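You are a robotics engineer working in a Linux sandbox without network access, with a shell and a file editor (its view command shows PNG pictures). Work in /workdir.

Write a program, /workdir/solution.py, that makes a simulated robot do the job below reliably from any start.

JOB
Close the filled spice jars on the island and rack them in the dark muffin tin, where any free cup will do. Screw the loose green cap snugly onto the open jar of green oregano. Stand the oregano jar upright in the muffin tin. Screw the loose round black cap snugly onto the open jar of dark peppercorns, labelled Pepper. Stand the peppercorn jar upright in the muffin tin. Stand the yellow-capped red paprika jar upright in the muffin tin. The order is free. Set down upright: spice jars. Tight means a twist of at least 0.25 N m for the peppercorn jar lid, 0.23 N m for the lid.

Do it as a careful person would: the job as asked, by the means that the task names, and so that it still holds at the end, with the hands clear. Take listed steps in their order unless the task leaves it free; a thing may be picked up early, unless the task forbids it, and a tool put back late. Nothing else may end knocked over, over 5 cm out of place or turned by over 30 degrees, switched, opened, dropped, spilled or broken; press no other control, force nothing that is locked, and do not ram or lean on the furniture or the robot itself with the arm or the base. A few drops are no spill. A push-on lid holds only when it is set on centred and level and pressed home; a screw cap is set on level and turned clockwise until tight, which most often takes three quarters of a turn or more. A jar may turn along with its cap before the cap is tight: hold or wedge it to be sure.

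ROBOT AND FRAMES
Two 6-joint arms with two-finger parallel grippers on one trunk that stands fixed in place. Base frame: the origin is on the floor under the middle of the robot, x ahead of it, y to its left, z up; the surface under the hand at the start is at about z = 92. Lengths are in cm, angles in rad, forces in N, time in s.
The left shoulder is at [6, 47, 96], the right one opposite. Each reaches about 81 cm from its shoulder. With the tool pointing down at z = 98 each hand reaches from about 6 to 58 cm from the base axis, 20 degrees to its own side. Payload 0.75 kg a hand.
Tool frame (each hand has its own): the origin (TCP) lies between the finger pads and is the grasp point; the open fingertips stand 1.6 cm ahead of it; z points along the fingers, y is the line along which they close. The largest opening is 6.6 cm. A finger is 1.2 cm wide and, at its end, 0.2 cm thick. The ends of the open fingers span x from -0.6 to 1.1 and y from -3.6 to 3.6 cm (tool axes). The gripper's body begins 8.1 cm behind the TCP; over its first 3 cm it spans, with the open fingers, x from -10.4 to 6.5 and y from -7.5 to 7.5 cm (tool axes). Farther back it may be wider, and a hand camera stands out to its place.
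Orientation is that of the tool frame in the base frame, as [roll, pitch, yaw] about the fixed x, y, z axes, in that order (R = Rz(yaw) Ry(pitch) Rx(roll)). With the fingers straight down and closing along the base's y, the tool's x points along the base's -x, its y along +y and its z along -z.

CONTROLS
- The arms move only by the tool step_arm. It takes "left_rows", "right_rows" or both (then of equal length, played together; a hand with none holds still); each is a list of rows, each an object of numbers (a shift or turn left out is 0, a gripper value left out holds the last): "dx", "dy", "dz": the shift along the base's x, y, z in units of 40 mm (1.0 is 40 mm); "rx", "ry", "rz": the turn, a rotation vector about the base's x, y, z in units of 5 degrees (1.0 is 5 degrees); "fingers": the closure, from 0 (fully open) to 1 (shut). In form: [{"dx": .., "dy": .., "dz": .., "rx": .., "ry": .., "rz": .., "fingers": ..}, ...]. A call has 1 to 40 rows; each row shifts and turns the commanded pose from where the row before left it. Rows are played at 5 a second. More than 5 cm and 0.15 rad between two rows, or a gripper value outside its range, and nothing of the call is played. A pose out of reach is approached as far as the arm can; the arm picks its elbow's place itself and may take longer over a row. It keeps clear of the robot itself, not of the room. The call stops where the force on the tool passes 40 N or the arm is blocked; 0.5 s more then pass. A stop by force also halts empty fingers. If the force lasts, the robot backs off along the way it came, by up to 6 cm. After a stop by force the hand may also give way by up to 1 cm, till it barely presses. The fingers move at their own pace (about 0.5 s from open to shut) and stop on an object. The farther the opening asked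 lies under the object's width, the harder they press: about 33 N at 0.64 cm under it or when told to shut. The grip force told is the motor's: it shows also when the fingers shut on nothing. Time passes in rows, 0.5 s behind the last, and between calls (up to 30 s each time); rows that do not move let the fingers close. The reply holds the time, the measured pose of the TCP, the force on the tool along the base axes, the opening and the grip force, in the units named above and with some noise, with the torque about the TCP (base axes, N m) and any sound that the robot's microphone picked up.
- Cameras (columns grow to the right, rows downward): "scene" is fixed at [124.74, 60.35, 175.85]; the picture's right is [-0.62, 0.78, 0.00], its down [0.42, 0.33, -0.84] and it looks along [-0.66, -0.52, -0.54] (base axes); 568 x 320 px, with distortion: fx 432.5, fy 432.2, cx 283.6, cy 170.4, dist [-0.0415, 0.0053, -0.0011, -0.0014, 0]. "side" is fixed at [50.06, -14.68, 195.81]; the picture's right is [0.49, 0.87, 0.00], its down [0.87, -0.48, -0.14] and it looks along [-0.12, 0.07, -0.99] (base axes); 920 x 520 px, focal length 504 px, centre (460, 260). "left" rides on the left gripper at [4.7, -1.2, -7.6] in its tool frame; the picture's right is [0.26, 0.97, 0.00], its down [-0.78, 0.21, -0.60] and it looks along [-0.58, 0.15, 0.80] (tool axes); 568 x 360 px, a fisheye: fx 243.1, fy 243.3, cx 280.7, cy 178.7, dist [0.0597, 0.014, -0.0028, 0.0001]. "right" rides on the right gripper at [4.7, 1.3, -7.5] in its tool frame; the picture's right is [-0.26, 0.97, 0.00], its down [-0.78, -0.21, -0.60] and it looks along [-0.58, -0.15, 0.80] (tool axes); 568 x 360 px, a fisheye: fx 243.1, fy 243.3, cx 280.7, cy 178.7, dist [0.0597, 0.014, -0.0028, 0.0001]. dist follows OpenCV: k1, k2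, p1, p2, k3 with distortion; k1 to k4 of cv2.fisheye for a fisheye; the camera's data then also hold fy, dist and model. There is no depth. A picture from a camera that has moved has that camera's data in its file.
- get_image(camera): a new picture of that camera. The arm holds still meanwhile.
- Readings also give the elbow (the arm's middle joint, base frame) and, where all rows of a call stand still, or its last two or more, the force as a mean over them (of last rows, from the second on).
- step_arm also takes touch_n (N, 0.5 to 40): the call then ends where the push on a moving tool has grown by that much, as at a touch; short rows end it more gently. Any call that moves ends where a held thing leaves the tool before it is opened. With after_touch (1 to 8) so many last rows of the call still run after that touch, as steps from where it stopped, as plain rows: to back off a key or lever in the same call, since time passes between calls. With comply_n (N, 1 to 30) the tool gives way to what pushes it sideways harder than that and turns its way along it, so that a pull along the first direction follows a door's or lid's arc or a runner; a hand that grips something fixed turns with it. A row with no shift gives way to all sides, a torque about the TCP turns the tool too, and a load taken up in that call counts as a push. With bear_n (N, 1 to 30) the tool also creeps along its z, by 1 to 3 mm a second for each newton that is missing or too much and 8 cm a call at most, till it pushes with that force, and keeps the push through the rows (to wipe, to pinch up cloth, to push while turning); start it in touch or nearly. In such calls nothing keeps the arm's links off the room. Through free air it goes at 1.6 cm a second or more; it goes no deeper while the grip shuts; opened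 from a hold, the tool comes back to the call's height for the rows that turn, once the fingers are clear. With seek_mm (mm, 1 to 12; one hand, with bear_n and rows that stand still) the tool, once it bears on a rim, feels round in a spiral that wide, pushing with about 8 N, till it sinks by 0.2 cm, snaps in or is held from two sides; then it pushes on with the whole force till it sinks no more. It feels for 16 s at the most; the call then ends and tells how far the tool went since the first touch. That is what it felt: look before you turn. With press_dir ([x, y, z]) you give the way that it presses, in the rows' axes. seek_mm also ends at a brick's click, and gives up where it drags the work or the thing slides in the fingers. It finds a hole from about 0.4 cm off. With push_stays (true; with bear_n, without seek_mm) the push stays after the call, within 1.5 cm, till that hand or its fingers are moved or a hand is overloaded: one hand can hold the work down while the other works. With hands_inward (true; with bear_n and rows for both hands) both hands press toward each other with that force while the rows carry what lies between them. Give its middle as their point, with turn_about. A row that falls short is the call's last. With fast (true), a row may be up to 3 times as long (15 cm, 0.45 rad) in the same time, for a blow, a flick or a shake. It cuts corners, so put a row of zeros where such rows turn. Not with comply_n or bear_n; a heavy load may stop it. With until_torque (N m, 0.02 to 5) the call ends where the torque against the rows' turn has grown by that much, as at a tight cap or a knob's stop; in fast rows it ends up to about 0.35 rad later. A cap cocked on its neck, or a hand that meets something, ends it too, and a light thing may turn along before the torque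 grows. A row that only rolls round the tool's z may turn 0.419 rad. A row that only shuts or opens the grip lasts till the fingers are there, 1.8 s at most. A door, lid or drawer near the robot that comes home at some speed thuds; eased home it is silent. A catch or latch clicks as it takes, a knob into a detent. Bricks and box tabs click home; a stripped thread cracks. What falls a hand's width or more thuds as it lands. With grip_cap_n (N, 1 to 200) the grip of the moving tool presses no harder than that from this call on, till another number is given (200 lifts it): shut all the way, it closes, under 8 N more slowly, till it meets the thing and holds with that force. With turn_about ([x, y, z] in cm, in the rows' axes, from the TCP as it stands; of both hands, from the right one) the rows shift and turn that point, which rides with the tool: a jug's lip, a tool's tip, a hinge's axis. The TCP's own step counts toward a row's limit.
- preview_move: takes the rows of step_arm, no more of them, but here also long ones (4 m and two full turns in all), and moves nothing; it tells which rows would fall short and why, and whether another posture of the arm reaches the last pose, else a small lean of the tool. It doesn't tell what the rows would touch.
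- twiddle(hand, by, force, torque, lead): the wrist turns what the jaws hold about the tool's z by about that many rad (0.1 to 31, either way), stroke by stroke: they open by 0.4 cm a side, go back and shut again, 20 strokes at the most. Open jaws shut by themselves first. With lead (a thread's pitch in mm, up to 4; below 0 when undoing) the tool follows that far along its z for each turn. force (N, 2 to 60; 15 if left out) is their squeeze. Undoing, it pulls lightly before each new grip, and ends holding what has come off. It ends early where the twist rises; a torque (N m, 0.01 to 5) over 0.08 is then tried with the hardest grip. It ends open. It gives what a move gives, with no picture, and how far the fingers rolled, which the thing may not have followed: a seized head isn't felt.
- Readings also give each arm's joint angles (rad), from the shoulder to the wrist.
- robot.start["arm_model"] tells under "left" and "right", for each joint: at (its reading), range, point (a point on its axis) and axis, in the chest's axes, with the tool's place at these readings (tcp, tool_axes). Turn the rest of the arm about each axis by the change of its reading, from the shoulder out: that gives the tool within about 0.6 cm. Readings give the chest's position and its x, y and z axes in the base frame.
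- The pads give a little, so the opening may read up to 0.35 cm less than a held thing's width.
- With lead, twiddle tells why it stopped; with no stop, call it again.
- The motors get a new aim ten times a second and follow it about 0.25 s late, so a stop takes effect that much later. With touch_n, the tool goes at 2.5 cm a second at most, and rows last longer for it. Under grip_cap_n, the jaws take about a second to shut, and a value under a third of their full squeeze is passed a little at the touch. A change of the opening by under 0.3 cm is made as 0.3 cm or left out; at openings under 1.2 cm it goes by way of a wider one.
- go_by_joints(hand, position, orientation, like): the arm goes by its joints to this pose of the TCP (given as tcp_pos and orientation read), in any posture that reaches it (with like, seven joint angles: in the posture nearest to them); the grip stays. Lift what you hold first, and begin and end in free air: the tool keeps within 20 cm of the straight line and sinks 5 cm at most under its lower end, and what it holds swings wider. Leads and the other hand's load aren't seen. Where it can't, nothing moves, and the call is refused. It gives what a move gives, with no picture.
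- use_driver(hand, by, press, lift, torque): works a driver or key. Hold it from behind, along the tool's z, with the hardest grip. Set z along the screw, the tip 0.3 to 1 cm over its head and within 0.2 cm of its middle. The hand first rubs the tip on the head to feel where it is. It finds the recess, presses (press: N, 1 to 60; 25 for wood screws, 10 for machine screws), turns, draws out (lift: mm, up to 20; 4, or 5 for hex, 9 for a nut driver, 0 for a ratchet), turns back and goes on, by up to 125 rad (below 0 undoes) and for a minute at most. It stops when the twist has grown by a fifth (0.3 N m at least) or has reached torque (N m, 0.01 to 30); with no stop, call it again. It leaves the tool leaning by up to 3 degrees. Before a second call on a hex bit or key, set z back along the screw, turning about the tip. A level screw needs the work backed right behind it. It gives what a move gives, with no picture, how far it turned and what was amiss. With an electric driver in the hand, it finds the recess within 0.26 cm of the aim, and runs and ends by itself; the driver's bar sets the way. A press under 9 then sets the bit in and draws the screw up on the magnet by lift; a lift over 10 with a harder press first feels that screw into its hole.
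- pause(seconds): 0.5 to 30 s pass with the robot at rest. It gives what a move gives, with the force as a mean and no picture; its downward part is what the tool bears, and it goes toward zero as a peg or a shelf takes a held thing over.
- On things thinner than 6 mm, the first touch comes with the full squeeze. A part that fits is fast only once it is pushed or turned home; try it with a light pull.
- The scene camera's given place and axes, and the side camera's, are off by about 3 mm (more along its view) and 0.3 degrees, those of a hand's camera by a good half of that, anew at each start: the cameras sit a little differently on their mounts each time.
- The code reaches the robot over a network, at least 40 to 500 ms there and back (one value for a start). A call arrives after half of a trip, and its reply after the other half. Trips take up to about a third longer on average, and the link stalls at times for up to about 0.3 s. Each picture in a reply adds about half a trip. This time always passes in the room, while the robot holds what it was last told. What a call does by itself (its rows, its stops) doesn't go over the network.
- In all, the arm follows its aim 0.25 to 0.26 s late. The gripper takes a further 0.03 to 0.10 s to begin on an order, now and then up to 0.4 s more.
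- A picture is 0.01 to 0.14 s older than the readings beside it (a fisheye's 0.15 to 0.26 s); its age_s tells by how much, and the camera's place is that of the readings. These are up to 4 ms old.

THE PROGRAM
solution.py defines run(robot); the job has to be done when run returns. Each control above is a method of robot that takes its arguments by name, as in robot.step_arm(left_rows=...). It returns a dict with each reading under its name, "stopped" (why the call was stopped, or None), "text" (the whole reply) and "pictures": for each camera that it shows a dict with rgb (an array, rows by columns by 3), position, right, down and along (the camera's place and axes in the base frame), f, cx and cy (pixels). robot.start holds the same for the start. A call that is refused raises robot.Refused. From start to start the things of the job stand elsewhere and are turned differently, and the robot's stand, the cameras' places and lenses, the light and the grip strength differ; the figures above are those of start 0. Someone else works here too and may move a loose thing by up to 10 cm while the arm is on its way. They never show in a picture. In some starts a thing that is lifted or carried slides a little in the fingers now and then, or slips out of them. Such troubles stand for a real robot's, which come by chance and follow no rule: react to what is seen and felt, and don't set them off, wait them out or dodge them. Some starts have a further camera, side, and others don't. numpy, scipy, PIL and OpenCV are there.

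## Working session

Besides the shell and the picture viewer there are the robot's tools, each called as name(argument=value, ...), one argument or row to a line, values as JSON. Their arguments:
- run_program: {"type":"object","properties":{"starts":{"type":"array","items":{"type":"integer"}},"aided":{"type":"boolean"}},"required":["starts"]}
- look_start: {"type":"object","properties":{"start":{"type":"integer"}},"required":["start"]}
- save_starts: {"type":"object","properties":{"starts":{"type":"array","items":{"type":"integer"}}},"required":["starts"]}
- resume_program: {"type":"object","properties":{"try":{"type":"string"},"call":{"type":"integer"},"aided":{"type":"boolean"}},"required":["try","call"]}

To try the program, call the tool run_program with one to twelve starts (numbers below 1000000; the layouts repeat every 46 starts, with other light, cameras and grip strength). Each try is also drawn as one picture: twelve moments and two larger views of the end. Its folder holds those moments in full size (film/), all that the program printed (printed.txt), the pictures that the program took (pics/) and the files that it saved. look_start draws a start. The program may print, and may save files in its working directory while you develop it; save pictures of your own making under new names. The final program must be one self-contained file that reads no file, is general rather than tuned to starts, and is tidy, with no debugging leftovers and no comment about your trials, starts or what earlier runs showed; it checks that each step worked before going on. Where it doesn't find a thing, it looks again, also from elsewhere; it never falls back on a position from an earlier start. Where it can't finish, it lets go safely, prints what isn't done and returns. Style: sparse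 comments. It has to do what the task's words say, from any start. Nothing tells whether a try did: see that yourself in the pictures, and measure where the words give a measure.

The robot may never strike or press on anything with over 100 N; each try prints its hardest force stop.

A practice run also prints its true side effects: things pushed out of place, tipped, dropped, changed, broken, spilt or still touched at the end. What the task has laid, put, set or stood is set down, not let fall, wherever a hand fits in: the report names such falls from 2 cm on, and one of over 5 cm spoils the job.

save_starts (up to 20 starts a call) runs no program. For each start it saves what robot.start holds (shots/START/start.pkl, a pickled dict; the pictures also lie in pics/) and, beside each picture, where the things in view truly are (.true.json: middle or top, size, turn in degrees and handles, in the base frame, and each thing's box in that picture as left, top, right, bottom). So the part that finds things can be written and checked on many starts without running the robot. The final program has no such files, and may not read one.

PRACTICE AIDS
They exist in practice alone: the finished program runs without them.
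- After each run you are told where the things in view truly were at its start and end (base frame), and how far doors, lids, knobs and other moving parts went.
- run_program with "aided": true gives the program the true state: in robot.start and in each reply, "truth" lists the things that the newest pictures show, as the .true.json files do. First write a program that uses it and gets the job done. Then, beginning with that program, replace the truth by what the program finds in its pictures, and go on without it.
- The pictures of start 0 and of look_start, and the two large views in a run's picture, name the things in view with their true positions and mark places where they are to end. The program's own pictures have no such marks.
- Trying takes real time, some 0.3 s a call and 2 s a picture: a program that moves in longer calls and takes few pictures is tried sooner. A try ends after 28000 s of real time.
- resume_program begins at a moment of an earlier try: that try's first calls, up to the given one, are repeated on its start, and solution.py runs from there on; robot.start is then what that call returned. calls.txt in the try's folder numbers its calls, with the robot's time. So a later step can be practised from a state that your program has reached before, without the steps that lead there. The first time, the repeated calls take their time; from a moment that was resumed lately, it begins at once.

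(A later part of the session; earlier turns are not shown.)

```bash
cd /workdir/dev && cat src/8_eyes.py; cat /tmp/t27.py
```

```text
# ---------------------------------------------------------------- looking

SURVEY = ((60, 0), (35, 0), (65, 80), (90, 0), (65, -80))  # pitches and rolls of the hand, in degrees


class Moved(Trouble):
    """Something is no longer where the plan had it."""


class Eyes:
    def __init__(self, link, world):
        self.link, self.world = link, world
        arms, pictures = {arm.name: arm for arm in world.arms}, link.last["pictures"]
        self.cameras = {name: Camera(name, arms.get(name)) for name in pictures}
        self.lens = {arm: View(pictures[arm.name], self.cameras[arm.name]) for arm in world.arms}

    def picture(self, name):
        view = View(self.link.call("get_image", camera=name)["pictures"][name], self.cameras[name])
        for arm in self.world.arms:
            if arm is not view.camera.arm:
                view.hide_arm(arm)
        if self.world.counter:
            classify(view, self.world.counter.points, self.world.standing() + self.world.loads())
        return view

    def look(self, arm):
        self.link.call("pause", seconds=.5)
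        return self.picture(arm.name)

    def overview(self, skip=()):
        return (self.picture(name) for name, camera in self.cameras.items() if not camera.arm and camera not in skip)

    def look_from_above(self, arm, points, pitch, roll=0):
        """A picture from well above the counter, from where the hand's camera sees these points best."""
        lens, best = self.lens[arm], (-1, None)
        room = cv2.distanceTransform(1 - lens.hidden, cv2.DIST_L2, 3)
        for turn, radius, z in itertools.product(np.arange(-30, 31, 10) * DEG, range(26, 64, 6), (113, 117, 122, 128)):
            heading = arm.heading(points.mean(0)) + turn
            q = arm.solve(arm.polar(heading, radius, z), aim(heading, pitch * DEG, roll * DEG))
            if arm.allows(q) and q[2] > .8 and arm_points(arm, q)[:, 2].min() > TABLE + 18:
                pos, R = lens.placed(lens.camera.errors, q)
                size = np.sqrt(pos[2] - points[:, 2]) / norm(points - pos) ** 1.5
                score = np.minimum(sample(room, lens.project(points, pos, R)), 25) @ size
                best = max(best, (score, q), key=lambda pair: pair[0])
        arm.swing_to(best[1])
        return self.look(arm)

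    def first_tin(self, fixed, attempt):
        """The tin as the fixed cameras have it. If they are unsure, and at every other attempt, the hands look for it."""
        (tin, score), sightings = search_tin(fixed), []
        for arm in self.world.arms:
            if attempt % 2 or score < .25:
                view = self.look_from_above(arm, Tin(62, 0, 90 * DEG).edges()[0], 50 + 10 * (attempt % 3))
                sightings.append(search_tin([view], blur=1.6, doubt=0))
                fixed = [*fixed, *self.overview()]
                tin, score = search_tin(fixed)
                arm.park()
        return max(sightings, key=lambda pair: pair[1])[0] if attempt % 2 or score < .25 else tin

    def calibrate_all(self, attempt):
        """Finds the tin and calibrates all cameras and both arms on it. Returns the views taken."""
        arms = self.world.arms
        for camera in self.cameras.values():
            camera.correct(np.zeros(12))
        for arm in arms:
            arm.park()
        views = list(self.overview())
        tin = self.first_tin(views, attempt)
        matches = match_all(views, tin)
        for arm in arms:
            own = []
            for pitch, roll in np.roll(SURVEY, -attempt, 0):
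                views.append(self.look_from_above(arm, tin.edges()[0], pitch, roll))
                match = match_tin(views[-1], tin, turn_to_tin(views[-1], tin))
                if match:
                    own.append((views[-1], match))
                    calibrate(own, tin)
                unblocked = match_all(self.overview(skip=[view.camera for view, _ in matches]), tin)
                matches += unblocked  # a parked arm may have hidden the tin from a fixed camera
                views += [view for view, _ in unblocked]
            arm.park()
            matches += own
        for _ in range(2):
            if min(sum(view.camera.arm is arm for view, _ in matches) for arm in arms) < 3:
                raise Trouble("the cameras do not agree on the muffin tin")
            self.world.tin = calibrate(matches, tin)
            for view in views:
                view.recalibrate()
            tin = self.tin_in(views) or self.world.tin
            matches = match_all(views, tin)
        self.check_tin()
        return views

    def survey(self, attempt):
        """Calibrates, maps the counter and finds the things on it."""
        world, views = self.world, self.calibrate_all(attempt)
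        tin = world.tin
        points = Grid(tin.xy - 30, tin.xy + 30, 1).plane(TABLE).reshape(-1, 3)
        for view in views:
            classify(view, points[abs(tin.distance(points) - 6) < 4], [tin])
        world.counter = Counter(views, tin)
        views += self.scan()
        self.find(views)
        world.counter = Counter(views, tin, world.standing())

    def scan(self, places=((20, 80), (-5, 65))):
        """Pictures of the strip of counter between the robot and the tin."""
        views, tin = [], self.world.tin
        for arm in self.world.arms:
            for middle, pitch in places:
                points = Grid((tin.x - 33, -16), (tin.x - 14, 17), 3).plane(TABLE + 3).reshape(-1, 3)
                views.append(self.look_from_above(arm, points + [0, arm.side * middle, 0], pitch))
            arm.park()
        return views

    def search(self, attempt):
        """Finds the tin and all loose things anew, from other places at each attempt."""
        views = [*self.overview(), *self.scan((((25, 75), (0, 70)), ((35, 60), (12, 90), (-15, 55)))[attempt % 2])]
        self.world.move_tin(self.tin_in(views) or self.world.tin)
        self.find(views)

    def spot(self, views, thing):
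        """The place where the views show the thing's colours and edges best: how well, and where."""
        world, grid = self.world, Grid((20, -80), (85, 80), .6)
        votes, best = vote(views, thing, grid, world.tin, world.standing()), (.05, None)
        votes *= (world.counter.grid.lookup(world.counter.inside, grid.xy) > 1.5) & (world.tin.distance(grid.xy) > 1.5)
        for other in world.standing():
            votes[norm(grid.xy - other.xy) < 3.5] = 0
        for _ in range(3):
            xy, score = grid.best(votes)
            votes[norm(grid.xy - xy) < 4] = 0
            if score > .25:
                near = sorted(views, key=lambda view: norm(view.pos - at(xy, TABLE)))
                fits = sorted(itertools.islice(filter(None, (self.examine(view, thing, xy) for view in near)), 5),
                              key=lambda pair: -pair[0])
                if fits:
                    best = max(best, (score * np.mean([fit for fit, _ in fits[:3]]), fits[0][1]), key=lambda pair: pair[0])
        return best

    def find(self, views):
        """Places all things that are not known to be racked."""
        world = self.world
        last = {jar: jar.xy for jar in world.jars if not jar.confirmed}
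        for jar in last:
            jar.xy, jar.base, jar.cup, jar.fallen = None, TABLE, None, None
        for cap in world.caps:
            cap.xy = None
        for jar, xy in last.items():
            if jar.tight and xy is not None and world.tin.distance(xy) < 2:
                self.find_in_tin(views, jar, xy)
            else:
                self.find_on_counter(views, jar)

    def place(self, views, jar):
        """Looks for the jar on the counter: upright or else, if it is capped, on its side. Returns how well it shows."""
        jar.xy, jar.fallen = None, None
        best = *self.spot(views, jar), None
        for jar.fallen in np.arange(0, 360, 15) * DEG if best[0] < .25 and jar.capped and jar.touched else ():
            score, xy = self.spot(views, jar)
            best = max(best, (.8 * score, xy, jar.fallen), key=lambda option: option[0])
        score, jar.xy, jar.fallen = best
        return score

    def find_on_counter(self, views, jar):
        """Places the jar and its cap, and tells whether a cap that was brought to it sits on it."""
        if jar.offered and not jar.tight:
            jar.wear_cap(jar.closed_height + .2)
            if self.place(views, jar) < max(.15, self.spot(views, jar.cap)[0]):
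                jar.lose_cap()
                jar.xy = None
        if jar.xy is None:
            self.place(views, jar)
        if not jar.capped:
            jar.cap.xy = self.spot(views, jar.cap)[1]

    def find_in_tin(self, views, jar, xy):
        """Looks for the jar in the cups near xy, then on the counter. If it is not seen, the nearest cup is kept clear."""
        world = self.world
        places, taken = world.tin.place(CUPS)[:, :2], [other.cup for other in world.jars]
        cups = [int(k) for k in np.argsort(norm(places - xy)) if k not in taken][:4]
        arm = min(world.arms, key=lambda arm: arm.reach(xy))
        close = [self.look_from_above(arm, at(xy, TIN_TOP + 5) + 6 * circle(6), pitch) for pitch in (45, 70)]
        arm.park()
        for cup in cups:
            jar.xy, jar.base, jar.cup = places[cup], CUP_FLOOR, cup
            jar.confirmed = any(self.stands(view, jar) for view in close)
            if jar.confirmed:
                return
        jar.base, jar.cup = TABLE, None
        if self.place(views + close, jar) < .2:
            jar.xy, jar.base, jar.cup, jar.fallen = places[cups[0]], CUP_FLOOR, cups[0], None

    def clear_view(self, view, thing, xy):
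        """The view without whatever stands before the thing."""
        nearer = [t for t in self.world.standing() if t is not thing and norm(t.xy - view.pos[:2]) < norm(xy - view.pos[:2])]
        return view.without(nearer + self.world.loads())

    def examine(self, view, thing, xy, reach=2.1):
        """How well the thing fits near xy and where exactly, or None if the view cannot tell."""
        view, foot = self.clear_view(view, thing, xy), thing.foot(xy)
        if shows(view, thing, foot) is None:
            return None
        ray, ways = unit(thing.grip_point(xy) - view.pos), np.eye(3)[:2]
        if ray[2] > -.35:  # a level view says little about distance
            ways, reach = np.array([unit(np.cross(UP, ray)), UP]), (reach, .6)
        found, fit = fit_shape(view, thing.shape, foot, thing.axes, ways, reach)
        return fit * (shows(view, thing, found) or 0), xy + (found - foot)[:2]

    def align(self, view, jar):
        """Corrects which way a fallen jar points."""
        fits = []
        for jar.fallen in jar.fallen + np.arange(-15, 16, 2.5) * DEG:
            fits.append((*(self.examine(view, jar, jar.xy, 1.05) or (0, jar.xy)), jar.fallen))
        _, jar.xy, jar.fallen = max(fits, key=lambda fit: fit[0])

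    def check_others(self, view, target):
        for thing in self.world.loose():
            if thing is not target and thing.xy is not None and norm(thing.xy - view.pos[:2]) < 30:
                clear = self.clear_view(view, thing, thing.xy)
                shades = [shows(clear, thing, thing.foot() + shift) for shift in circle(5)]
                if None not in shades and max(shades) < .15:
                    raise Moved(f"the {thing.name} is not where it was")

    def tin_in(self, views):
        """The tin as these views have it, near its former place, or None if too little of it shows."""
        world = self.world
        bare = [view.without([jar for jar in world.jars if jar.racked] + world.loads()) for view in views]
        tin, score = search_tin(bare, world.tin)
        return refit_tin(bare, tin) if score > .11 else None

    def check_tin(self):
        """Makes sure that the tin is still in its place, with one camera after the other till one says so."""
        views, tin = [], None
        for view in itertools.chain(self.overview(), (self.look(load.arm) for load in self.world.loads())):
            views.append(view)
            tin = self.tin_in(views)
            if tin and norm(tin.corners() - self.world.tin.corners()).max() < 1.6:
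                return
        if tin:
            self.world.move_tin(tin)
            raise Moved("the muffin tin is not where it was")

    def refine_tin(self, view):
        world = self.world
        world.move_tin(refit_tin([view.without(world.standing() + world.loads())], world.tin))

    def locate(self, view, thing):
        """Corrects the thing's place from a close view. Returns by how much."""
        others, before = [t for t in self.world.standing() if t is not thing], thing.xy
        if thing.fallen is not None:
            self.align(view, thing)
        grid = Grid(thing.xy - 12, thing.xy + 12, .4)
        votes = vote([view], thing, grid, self.world.tin, others + self.world.loads())
        best = .13, None
        for trust, xy, reach in ((1.55, thing.xy, .75), (1.1, thing.xy, 2.1), (1, grid.best(votes)[0], 2.1)):
            fit, xy = self.examine(view, thing, xy, reach) or (0, xy)
            if all(norm(xy - other.xy) > 2.5 for other in others):
                best = max(best, (trust * fit, xy), key=lambda pair: pair[0])
        if best[1] is None:
            raise Moved(f"the {thing.name} is not where it was")
        thing.xy = best[1]
        return norm(thing.xy - before)

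    def find_cap(self, view, jar):
        """The foot of a held jar, going by its cap as seen from above."""
        for reach in (1.2, 2.4):
            foot, fit = fit_shape(view, jar.top, jar.foot(), reach=reach)
            if fit > .25:
                return foot
        raise Moved(f"the {jar.cap.name} is not seen on the {jar.name}")

    def stands(self, view, jar):
        """Whether the racked jar's cap is seen right above its cup."""
        cup = at(self.world.tin.place(CUPS[jar.cup]), jar.base)
        return fit_shape(self.clear_view(view, jar, jar.xy), jar.top, cup, reach=1.05)[1] > .33

    def check_racked(self, view, jar):
        jar.confirmed = self.stands(view, jar) or fit_shape(view, [jar.label], jar.foot(), reach=.6)[1] > .4
        if not jar.confirmed:
            raise Moved(f"the {jar.name} cannot be made out in its cup")

    def note_jar(self, view, load):
        """Keeps the look of a held jar, to tell later whether it has moved in the fingers."""
        load.shape = load.thing.shape + (Pattern(view, load.thing.radius, (.3, 7.6), *load.placed()),)
        load.fit = fit_shape(view, load.shape, *load.placed(), np.zeros((1, 3)), 0)[1]

    def track_jar(self, view, load):
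        """Corrects how the held jar sits in the fingers; unseen, it is taken to hang by its top. Returns the change."""
        (foot, axes), (p, R) = load.placed(), load.arm.pose()
        across = unit(np.cross(R[:, 1], p - view.pos))
        ways = np.array([.6 * across, 2 * np.cross(across, R[:, 1]), R[:, 1]])

        def best(foot, axes, tilts, reach):
            fits = [(*fit_shape(view, load.shape, p + turn @ (foot - p), turn @ axes, ways, reach), turn @ axes)
                    for turn in rot(np.outer(tilts, R[:, 1]) * DEG)]
            return max(fits, key=lambda fit: fit[1] - .1 * norm(fit[2][:, 2] - axes[:, 2]))

        still = fit_shape(view, load.shape, foot, axes, ways / 2, 0)[1]
        if still > max(.8 * load.fit, .25):
            return 0
        taken, upright = load.placed(as_taken=True)
        found, _, turned = best(taken - 2 * upright[:, 2], upright, np.arange(-30, 31, 6), (6, 1.5, 0))
        found, fit, turned = best(found, turned, np.arange(-4.5, 5, 1.5), (.6, .3, 0))
        label = load.shape[-1:]
        before, after = (fit_shape(view, label, *place, ways / 2, 0)[1] for place in ((foot, axes), (found, turned)))
        if max(fit, still) < min(.22, .7 * load.fit) and before < .35:
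            load.put(taken - (load.thing.height - load.thing.grip_height - .5) * upright[:, 2], upright[:, 2])
            load.seen = False
        elif fit > still + .07 and after > before - .06:  # the label has to have moved along
            load.put(found, turned[:, 2])
            load.seen = True
            self.note_jar(view, load)
        elif load.seen:
            load.fit = still
        return norm(load.placed()[0] - foot)

    def track_cap(self, view, load):
        """Corrects how the held cap sits in the fingers, against its first clear picture. Returns the change."""
        (foot, axes), (p, R) = load.placed(), load.arm.pose()
        axis = axes[:, 2]
        found, fit = fit_shape(view, load.shape, foot - .15 * axis, axes, axes.T, (.45, .3, .75))
        if load.sighted is None:
            if fit > .45:
                load.fit, load.sighted = fit, (found - p) @ R
                load.put(fit_shape(view, load.shape, foot, axes, axes.T[:2], .45)[0], axis)
            return 0
        still = fit_shape(view, load.shape, p + R @ load.sighted, axes, axes.T, 0)[1]
        if fit < max(.8 * load.fit, still + .08):
            return 0
        shift = (found - p) @ R - load.sighted
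        load.foot, load.sighted = load.foot + shift, load.sighted + shift
        return norm(shift)
import sys; sys.path.insert(0,'/workdir/dev')
from t_loc2 import *
ims=[]
for run,i,n,true,tt in (('040_start242',524,7,(45,1.1),None),('040_start242',546,5,(45,1.1),None),('040_start247',403,7,(43.7,16.5),(59.4,17.8,104*DEG)),('040_start247',598,5,(43.7,16.5),(59.4,17.8,104*DEG))):
    L=load(run); pics=[k for k,l in enumerate(L) if l[0]=='get_image' and k<=i][-n:]; del L
    L,tin,arms,cams,V=calibrated(run,only=set(pics)); job=world_at(run,i+1); W=job.world; E=job.eyes; views=[V[k] for k in pics]
    print(run,i,W.tin,[(j.name[:3],j.xy,j.cup) for j in W.jars])
    jar=W.jars[2]; jar.xy=None; jar.fallen=None
    for v in views: classify(v,W.counter.points,W.standing())
    grid=Grid((20,-80),(85,80),.6); votes=vote(views,jar,grid,W.tin,W.standing()); true=np.array(true)
    print(' vote near',votes[norm(grid.xy-true)<2.5].max(),grid.best(votes),W.tin.distance(true),[E.examine(v,jar,true) for v in views])
    if len(ims)<6:
      for v in views[1:4]:
        im=v.rgb[...,::-1].copy(); x,y=v.project(at(true,98)); cv2.circle(im,(int(x),int(y)),22,(0,0,255),1); ims.append(im)
    del L,V
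sheet(ims,3)
```

```bash
cd /workdir/dev && cat src/9_job.py
```

```text
# ---------------------------------------------------------------- the job

SNUG = .52  # N m as the wrist reads it, with about 0.1 of its own friction
SNUG_ENOUGH = .42, .39, .37  # stroke by stroke, where the jar turns in the steadying hand before that
STEPS, SETBACKS = 50, 15
BORE = 1.8  # inner radius of a cap


class Replan(Exception):
    """A thing has turned up too far from its former place for the chosen grip to be trusted."""


class Job:
    def __init__(self, robot):
        self.link = Link(robot)
        self.arms = [Arm(self.link, name) for name in ("left", "right")]
        self.world = World(self.arms)
        self.eyes = Eyes(self.link, self.world)
        self.planner = Planner(self.world)

    def check(self, arm, stopped=None):
        if arm.load and arm.opening() < 2 * arm.load.thing.radius - 1.2:
            thing = arm.load.thing
            thing.xy, arm.load = arm.load.placed()[0][:2], None
            raise Moved(f"the {thing.name} slipped out of the {arm.name} hand")
        if stopped and arm.joints()[2] > .95:  # a stretched arm reads its own friction as a large force
            raise Trouble(f"the {arm.name} arm was stopped: {stopped}")

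    def travel(self, arm, pose, target=None):
        for _ in range(3):
            stopped = arm.follow(self.world.route(arm, arm.solve(*pose), target))
            self.check(arm, stopped)
            if norm(arm.pose()[0] - pose[0]) < (1.5 if stopped else 3.5):
                return
        raise Trouble(f"the {arm.name} arm does not get through")

    def rest(self, arm):
        if norm(arm.pose()[0] - arm.rest()[0]) > 4:
            self.travel(arm, arm.rest())
        if abs(arm.joints()[3]) > np.pi / 2:
            arm.untwist()

    def approach(self, grip, thing):
        """Comes up to the thing, looking again at each stage, and ends with the open pads around it."""
        arm, near, planned = grip.arm, near_look(thing), thing.xy
        self.travel(arm, grip.facing(thing.grip_point(), 15), thing)
        view = self.eyes.look(arm)
        self.eyes.locate(view, thing)
        self.eyes.check_others(view, thing)
        for _ in range(3):
            if norm(thing.xy - planned) > 2.2:
                raise Replan
            self.travel(arm, grip.pose(thing.grip_point(), near), thing)
            if self.eyes.locate(self.eyes.look(arm), thing) < 1:
                break
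        else:
            raise Moved(f"the {thing.name} cannot be made out")
        thing.touched = True
        for part, limit in ((.55, 2), (.38, 1.5), (.2, 1)):
            arm.settle(*grip.pose(thing.grip_point(), part * near), within=.3)
            shift = self.eyes.locate(self.eyes.look(arm), thing)
            if shift > limit:
                raise Moved(f"the {thing.name} is not where it was")
            if shift < .5:
                break
        self.check(arm, arm.move(*grip.pose(thing.grip_point()), step=1))
        arm.settle(*grip.pose(thing.grip_point()))

    def grasp(self, arm, thing):
        if abs(arm.fingers(1) - (2 * thing.radius - .15)) > .6:
            raise Moved(f"the {arm.name} hand missed the {thing.name}")

    def pick(self, grip, thing):
        arm = grip.arm
        self.approach(grip, thing)
        height = arm.pose()[0][2]
        self.grasp(arm, thing)
        p, R = arm.pose()
        crept = .55 * (p[2] - height) * UP  # the hand creeps as it shuts, partly with the thing
        foot = thing.foot() + crept - R[:, 1] * ((thing.grip_point() - p) @ R[:, 1])
        arm.load = Load(thing, grip, foot, (p, R))
        if isinstance(thing, Jar):
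            view = self.eyes.picture(arm.name)
            found, fit = fit_shape(view, thing.shape, foot, thing.axes, np.eye(3), (.75, .75, .45))
            arm.load = Load(thing, grip, found if fit > .25 else foot, (p, R))
            self.eyes.note_jar(view, arm.load)
        thing.fallen = None

    def watch(self, arm, view=None):
        """Looks at the held thing. Returns how far it has moved in the fingers."""
        self.check(arm)
        measure = self.eyes.track_jar if isinstance(arm.load.thing, Jar) else self.eyes.track_cap
        return measure(view or self.eyes.picture(arm.name), arm.load)

    def over_tin(self, load):
        return self.world.tin.distance(load.placed()[0]) < load.thing.radius + .3

    def lift(self, arm):
        """Lifts the held thing clear of what is under it. Tells whether it still sits well in the fingers."""
        load = arm.load
        for _ in range(3):
            rise = (TIN_TOP if self.over_tin(load) else TABLE) + HOVER - load.corners()[:, 2].min()
            if rise < .8:
                break
            p, R = arm.pose()
            self.check(arm, arm.move(*arm.drawn_in(p + (rise + .3) * UP, R), step=.7))
            self.watch(arm)
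        return load.secure()

    def look_past_load(self, arm):
        view = self.eyes.look(arm)
        self.check(arm)
        return view

    def upright(self, grip, foot):
        """The pose that stands the held thing on that point."""
        load, R = grip.arm.load, grip.pose(foot)[1]
        R = rot(np.cross(R @ load.axis, UP)) @ R
        return foot - R @ load.foot, R

    def haul(self, grip, foot, anyhow):
        """Carries the held thing in short stretches, with a look at it after each. Gives up if it slides far."""
        arm, load = grip.arm, grip.arm.load
        for _ in range(8):
            if not (anyhow or self.over_tin(load) or load.secure()):
                return False
            if self.lift(arm) or anyhow or self.over_tin(load):
                path = self.world.route(arm, arm.solve(*self.upright(grip, foot)))[1:]
                while path:
                    gap = self.world.tin.distance(load.placed()[0])
                    if 2 < gap < 17:
                        self.eyes.check_tin()
                    n = 2 if gap < 9 else 4
                    self.check(arm, arm.follow(halved([arm.joints()] + path[:n])))
                    path = path[n:]
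                    if self.watch(arm) > .4:
                        break
                else:
                    return True
        raise Trouble(f"the {load.thing.name} keeps sliding in the fingers")

    def lower(self, arm, p, R):
        """Lowers the tool to p, and a little farther, till its load bears on something."""
        lowest = p[2] - 1 - arm.load.slid()
        if arm.pose()[0][2] > p[2] + 1.2:
            self.check(arm, arm.move(p + .7 * UP, R, step=.6))
        for _ in range(12):
            z = arm.pose()[0][2]
            arm.move(at(p, z - .7), R, step=.35)
            self.check(arm)
            if z - arm.pose()[0][2] < .2 or arm.force()[2] > 22 or arm.pose()[0][2] < lowest:
                return

    def withdraw(self, arm, back):
        """Lets go and draws the hand back along its fingers."""
        arm.relax()
        if arm.opening() > 1.5:
            arm.fingers(0)
        arm.load = None
        p, R = arm.pose()
        arm.move(*arm.drawn_in(p - back * R[:, 2] + .5 * UP, R), step=1.2)
        if arm.opening() < OPEN - .3:
            arm.fingers(0)

    def set_down(self, grip, xy, cup=None):
        arm, thing, floor = grip.arm, grip.arm.load.thing, TABLE if cup is None else CUP_FLOOR
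        self.lower(arm, *self.upright(grip, at(xy, floor)))
        if isinstance(thing, Jar):
            view = self.eyes.picture(arm.name)
            self.watch(arm, view)
            foot, axes = arm.load.placed()
            caught = self.over_tin(arm.load) and foot[2] > floor + 1.6
            if arm.load.seen and (caught or axes[2, 2] < np.cos(14 * DEG)) and arm.load.balks < 3:
                arm.load.balks += 1
                raise Trouble(f"the {thing.name} does not go down")
            thing.cup, thing.label = cup, Pattern(view, thing.radius, (3, 7.6), at(foot, floor), np.eye(3))
        thing.xy, thing.base = arm.load.placed()[0][:2], floor
        self.withdraw(arm, near_look(thing))

    def sink(self, grip, xy):
        """Lowers the held jar into a cup, and tells whether it went in without catching."""
        arm = grip.arm
        arm.settle(*self.upright(grip, at(xy, TIN_TOP + HOVER / 2)), within=.25, tries=4)
        for height in (2.1, 1):
            self.check(arm, arm.move(*self.upright(grip, at(xy, CUP_FLOOR + height)), step=.4))
            if self.watch(arm) > .5:
                foot = arm.load.placed()[0]
                return norm(foot - at(xy, CUP_FLOOR)) < 1.2
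        return True

    def rack(self, grip, cup):
        arm, jar = grip.arm, grip.arm.load.thing
        for _ in range(4):
            if not self.haul(grip, self.world.tin.place(CUPS[cup]) + HOVER * UP, False) or not arm.load.seen:
                break
            self.eyes.check_tin()
            self.eyes.refine_tin(self.look_past_load(arm))
            xy = self.world.tin.place(CUPS[cup])[:2]
            if self.sink(grip, xy):
                self.set_down(grip, xy, cup)
                return self.eyes.check_racked(self.eyes.look(arm), jar)
        self.put_down(arm)

    def carry(self, plan):
        arm = plan.take.arm
        self.pick(plan.take, plan.thing)
        if plan.cup is not None:
            self.rack(plan.give, plan.cup)
        elif self.haul(plan.give, at(plan.xy, TABLE + HOVER), False):
            self.set_down(plan.give, plan.xy)
        else:
            self.put_down(arm)

    def draw(self, grip, xy):
        """Moves a fallen jar as it lies, just clear of the counter."""
        arm, jar = grip.arm, grip.jar
        self.approach(grip, jar)
        self.grasp(arm, jar)
        (p, R), shift = arm.pose(), at(xy - jar.xy, 0)
        way = (p, R), arm.drawn_in(p + .1 * shift + UP, R), (p + shift + UP, R)
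        self.check(arm, arm.follow(arm.through(way, 1.2)))
        arm.move(p + shift - .2 * UP, R, step=.3)
        jar.xy = jar.xy + (arm.pose()[0] - p)[:2]
        self.withdraw(arm, 7)

    def find_mouth(self, grip, jar):
        """Looks into the jar from straight above, past the held cap."""
        arm = grip.arm
        for _ in range(3):
            R = grip.pose(jar.foot())[1]
            self.travel(arm, arm.drawn_in(jar.foot() + (jar.height + 6.5) * UP - R @ [3, -1.2 * arm.side, 0], R))
            view = self.look_past_load(arm)
            self.watch(arm, view)
            if not arm.load.secure():
                raise Trouble(f"the {jar.cap.name} has slid in the fingers")
            foot, fit = fit_shape(view.without([arm.load]), jar.mouth, jar.foot())
            shift = norm(foot[:2] - jar.xy)
            if fit < .25:
                shift = self.eyes.locate(view, jar) + 1
            else:
                jar.xy = foot[:2]
            if self.planner.seat_cost(arm, jar, jar.xy, -1) == np.inf:
                break
            if shift < 1:
                return
        raise Moved(f"the {jar.name} is not where it was")

    def seat(self, grip, jar, aside, deeper):
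        """Hooks the tilted cap over the near side of the neck and levels it. Tells whether it sank in."""
        arm, out = grip.arm, at(unit(jar.xy - grip.arm.shoulder[:2]), 0)
        mouth = jar.foot() + jar.height * UP + aside * np.cross(UP, out)
        depth = jar.height + jar.cap.height - jar.closed_height - .3

        def pose(across, height, tilt):
            turn = rot(np.cross(out, UP) * tilt * DEG)
            R, low_edge = turn @ self.upright(grip, mouth)[1], mouth + (across - BORE) * out + height * UP
            return low_edge + BORE * turn @ out - R @ arm.load.foot, R

        arm.move(*pose(-2.2, 1.9, 22))
        arm.move(*pose(-1.4, 1.1, 22), step=.3)
        arm.move(*pose(-.75, .45 - deeper, 22), step=.3)
        jar.offered = jar.touched = True
        hook = (.35, -.65, 22), (.3, -.68, 12), (.2, -.8, 0)
        arm.follow(arm.through([arm.pose(), *(pose(across, z - deeper, tilt) for across, z, tilt in hook)], .24))
        self.lower(arm, *pose(0, -depth, 0))
        seated = arm.load.placed()[0][2] < mouth[2] - depth + .5
        arm.relax()
        if not seated:
            self.check(arm, arm.move(*pose(0, 2, 0), step=.7))
        return seated

    def cap(self, arm, jar):
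        """Sets the loose cap on the jar's neck and gives it a first half turn."""
        grip = Grip(arm, DOWN, SEAT_TURN)
        self.pick(self.planner.cap_grip(arm, jar.cap), jar.cap)
        if not self.lift(arm):
            return self.put_down(arm)
        for aside, deeper in ((0, 0), (0, .25), (.2, .15), (-.2, .15), (0, .45)):
            self.find_mouth(grip, jar)
            if self.seat(grip, jar, aside, deeper):
                break
        else:
            raise Trouble(f"the {jar.cap.name} does not go onto the {jar.name}")
        arm.roll(FIRST_TURN, 7.5 * DEG, bear_n=3, until_torque=.2)
        jar.xy = arm.load.placed()[0][:2]
        jar.wear_cap(jar.closed_height + .2)
        self.withdraw(arm, 6)

    def tighten(self, arm, jar):
        holder = self.world.other(arm)
        self.approach(steadying(holder), jar)
        self.grasp(holder, jar)
        holder.relax()
        self.twist(arm, jar)
        self.withdraw(arm, 7)
        self.rest(arm)
        self.withdraw(holder, 8)

    def twist(self, arm, jar):
        """Turns the cap clockwise, stroke by stroke, till the wrist feels it snug."""
        holder, grip = self.world.other(arm), self.planner.twist_grip(arm, jar.xy)
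        self.travel(arm, grip.pose(jar.foot() + jar.height * UP, 6), jar)
        foot = self.eyes.find_cap(self.eyes.look(arm), jar)
        offset = foot[:2] - holder.pose()[0][:2]
        R = replace(grip, turn=grip.turn + STROKE / 2).pose(foot)[1]
        arm.settle(foot + (jar.height + 2.5) * UP, R, within=.25, tries=3)
        width = holder.opening()
        for stroke in range(10):
            if holder.opening() < width - .35:
                raise Moved(f"the {jar.name} is working out of the {holder.name} hand")
            top = max(jar.closed_height, jar.height - .1 * stroke) + .4
            arm.settle(at(holder.pose()[0][:2] + offset, jar.base + top) - .1 * R[:, 0], R)
            self.grasp(arm, jar.cap)
            if arm.roll(STROKE, 5 * DEG, bear_n=3, until_torque=.3):
                if self.snug(arm, holder) > SNUG_ENOUGH[min(jar.strains, 2)]:
                    jar.tight, jar.xy = True, holder.pose()[0][:2] + offset
                    return jar.wear_cap(jar.closed_height)
                jar.strains += 1
            arm.relax()
            arm.fingers(.1)
        raise Trouble(f"the {jar.cap.name} does not come tight")

    def snug(self, arm, holder):
        """Turns on in small steps till the cap is snug or the jar gives way. Returns the highest twist that lasted."""
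        width, twists, best = holder.opening(), [0], 0
        for _ in range(12):
            arm.roll(2 * DEG, DEG)
            twists = [twists[-1], arm.read("moment")[2]]
            best = max(best, min(np.mean(twists), min(twists) + .06))
            if best > SNUG or holder.opening() < width - .15:
                break
        return best

    def put_down(self, arm):
        """Sets what the hand holds on the counter: where it is, if there is room, or else on the nearest bare place."""
        load, (p, R) = arm.load, arm.pose()
        load.thing.xy = xy = load.placed()[0][:2]
        grip = Grip(arm, load.pitch, wrap(np.arctan2(-R[0, 1], R[1, 1]) - arm.heading(xy)))
        if not self.planner.has_room(load.thing, xy) or R[2] @ load.axis < .7:
            places = [(0, xy, None) for xy in self.planner.spots(load.thing, 2)]
            plan = self.planner.transfer(load.thing, places, [(0, grip)], False)
            if plan:
                grip, xy = plan.give, plan.xy
                self.haul(grip, at(xy, TABLE + HOVER), True)
        self.set_down(grip, xy)

    def clear_hands(self):
        for arm in sorted(self.arms, key=lambda arm: -arm.pose()[0][2]):
            if arm.load:
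                arm.relax()
                self.put_down(arm)
            elif arm.pose()[0][2] < TABLE + 17 or arm.opening() < OPEN - .3:
                self.withdraw(arm, 7)
            self.rest(arm)

    def step(self):
        action, *args = self.planner.next_step()
        with contextlib.suppress(Replan):
            getattr(self, action)(*args)
        for arm in self.arms:
            self.rest(arm)

    def undone(self):
        left = [f"the {jar.cap.name} is not tight on the {jar.name}" for jar in self.world.jars if not jar.tight]
        return left + [f"the {jar.name} is not seen standing in the tin" for jar in self.world.jars if not jar.confirmed]

    def work(self):
        setbacks, unsure = 0, False
        for _ in range(STEPS):
            if setbacks >= SETBACKS or not (unsure or self.undone()):
                return
            try:
                if self.world.counter is None:
                    self.eyes.survey(setbacks)
                elif unsure:
                    self.clear_hands()
                    self.eyes.search(setbacks)
                unsure = False
                if self.undone():
                    self.step()
            except Trouble as why:
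                print(f"Setback: {why}.")
                setbacks, unsure = setbacks + (3 if isinstance(why, Stuck) else 1), True

    def let_go(self):
        for _ in range(3 if self.world.counter else 0):
            try:
                return self.clear_hands()
            except Trouble as why:
                print(f"While letting go: {why}.")


def run(robot):
    job = Job(robot)
    try:
        job.work()
    finally:
        job.let_go()
        print("Not done: " + "; ".join(job.undone()) + "." if job.undone() else "All three jars are closed and racked.")
```

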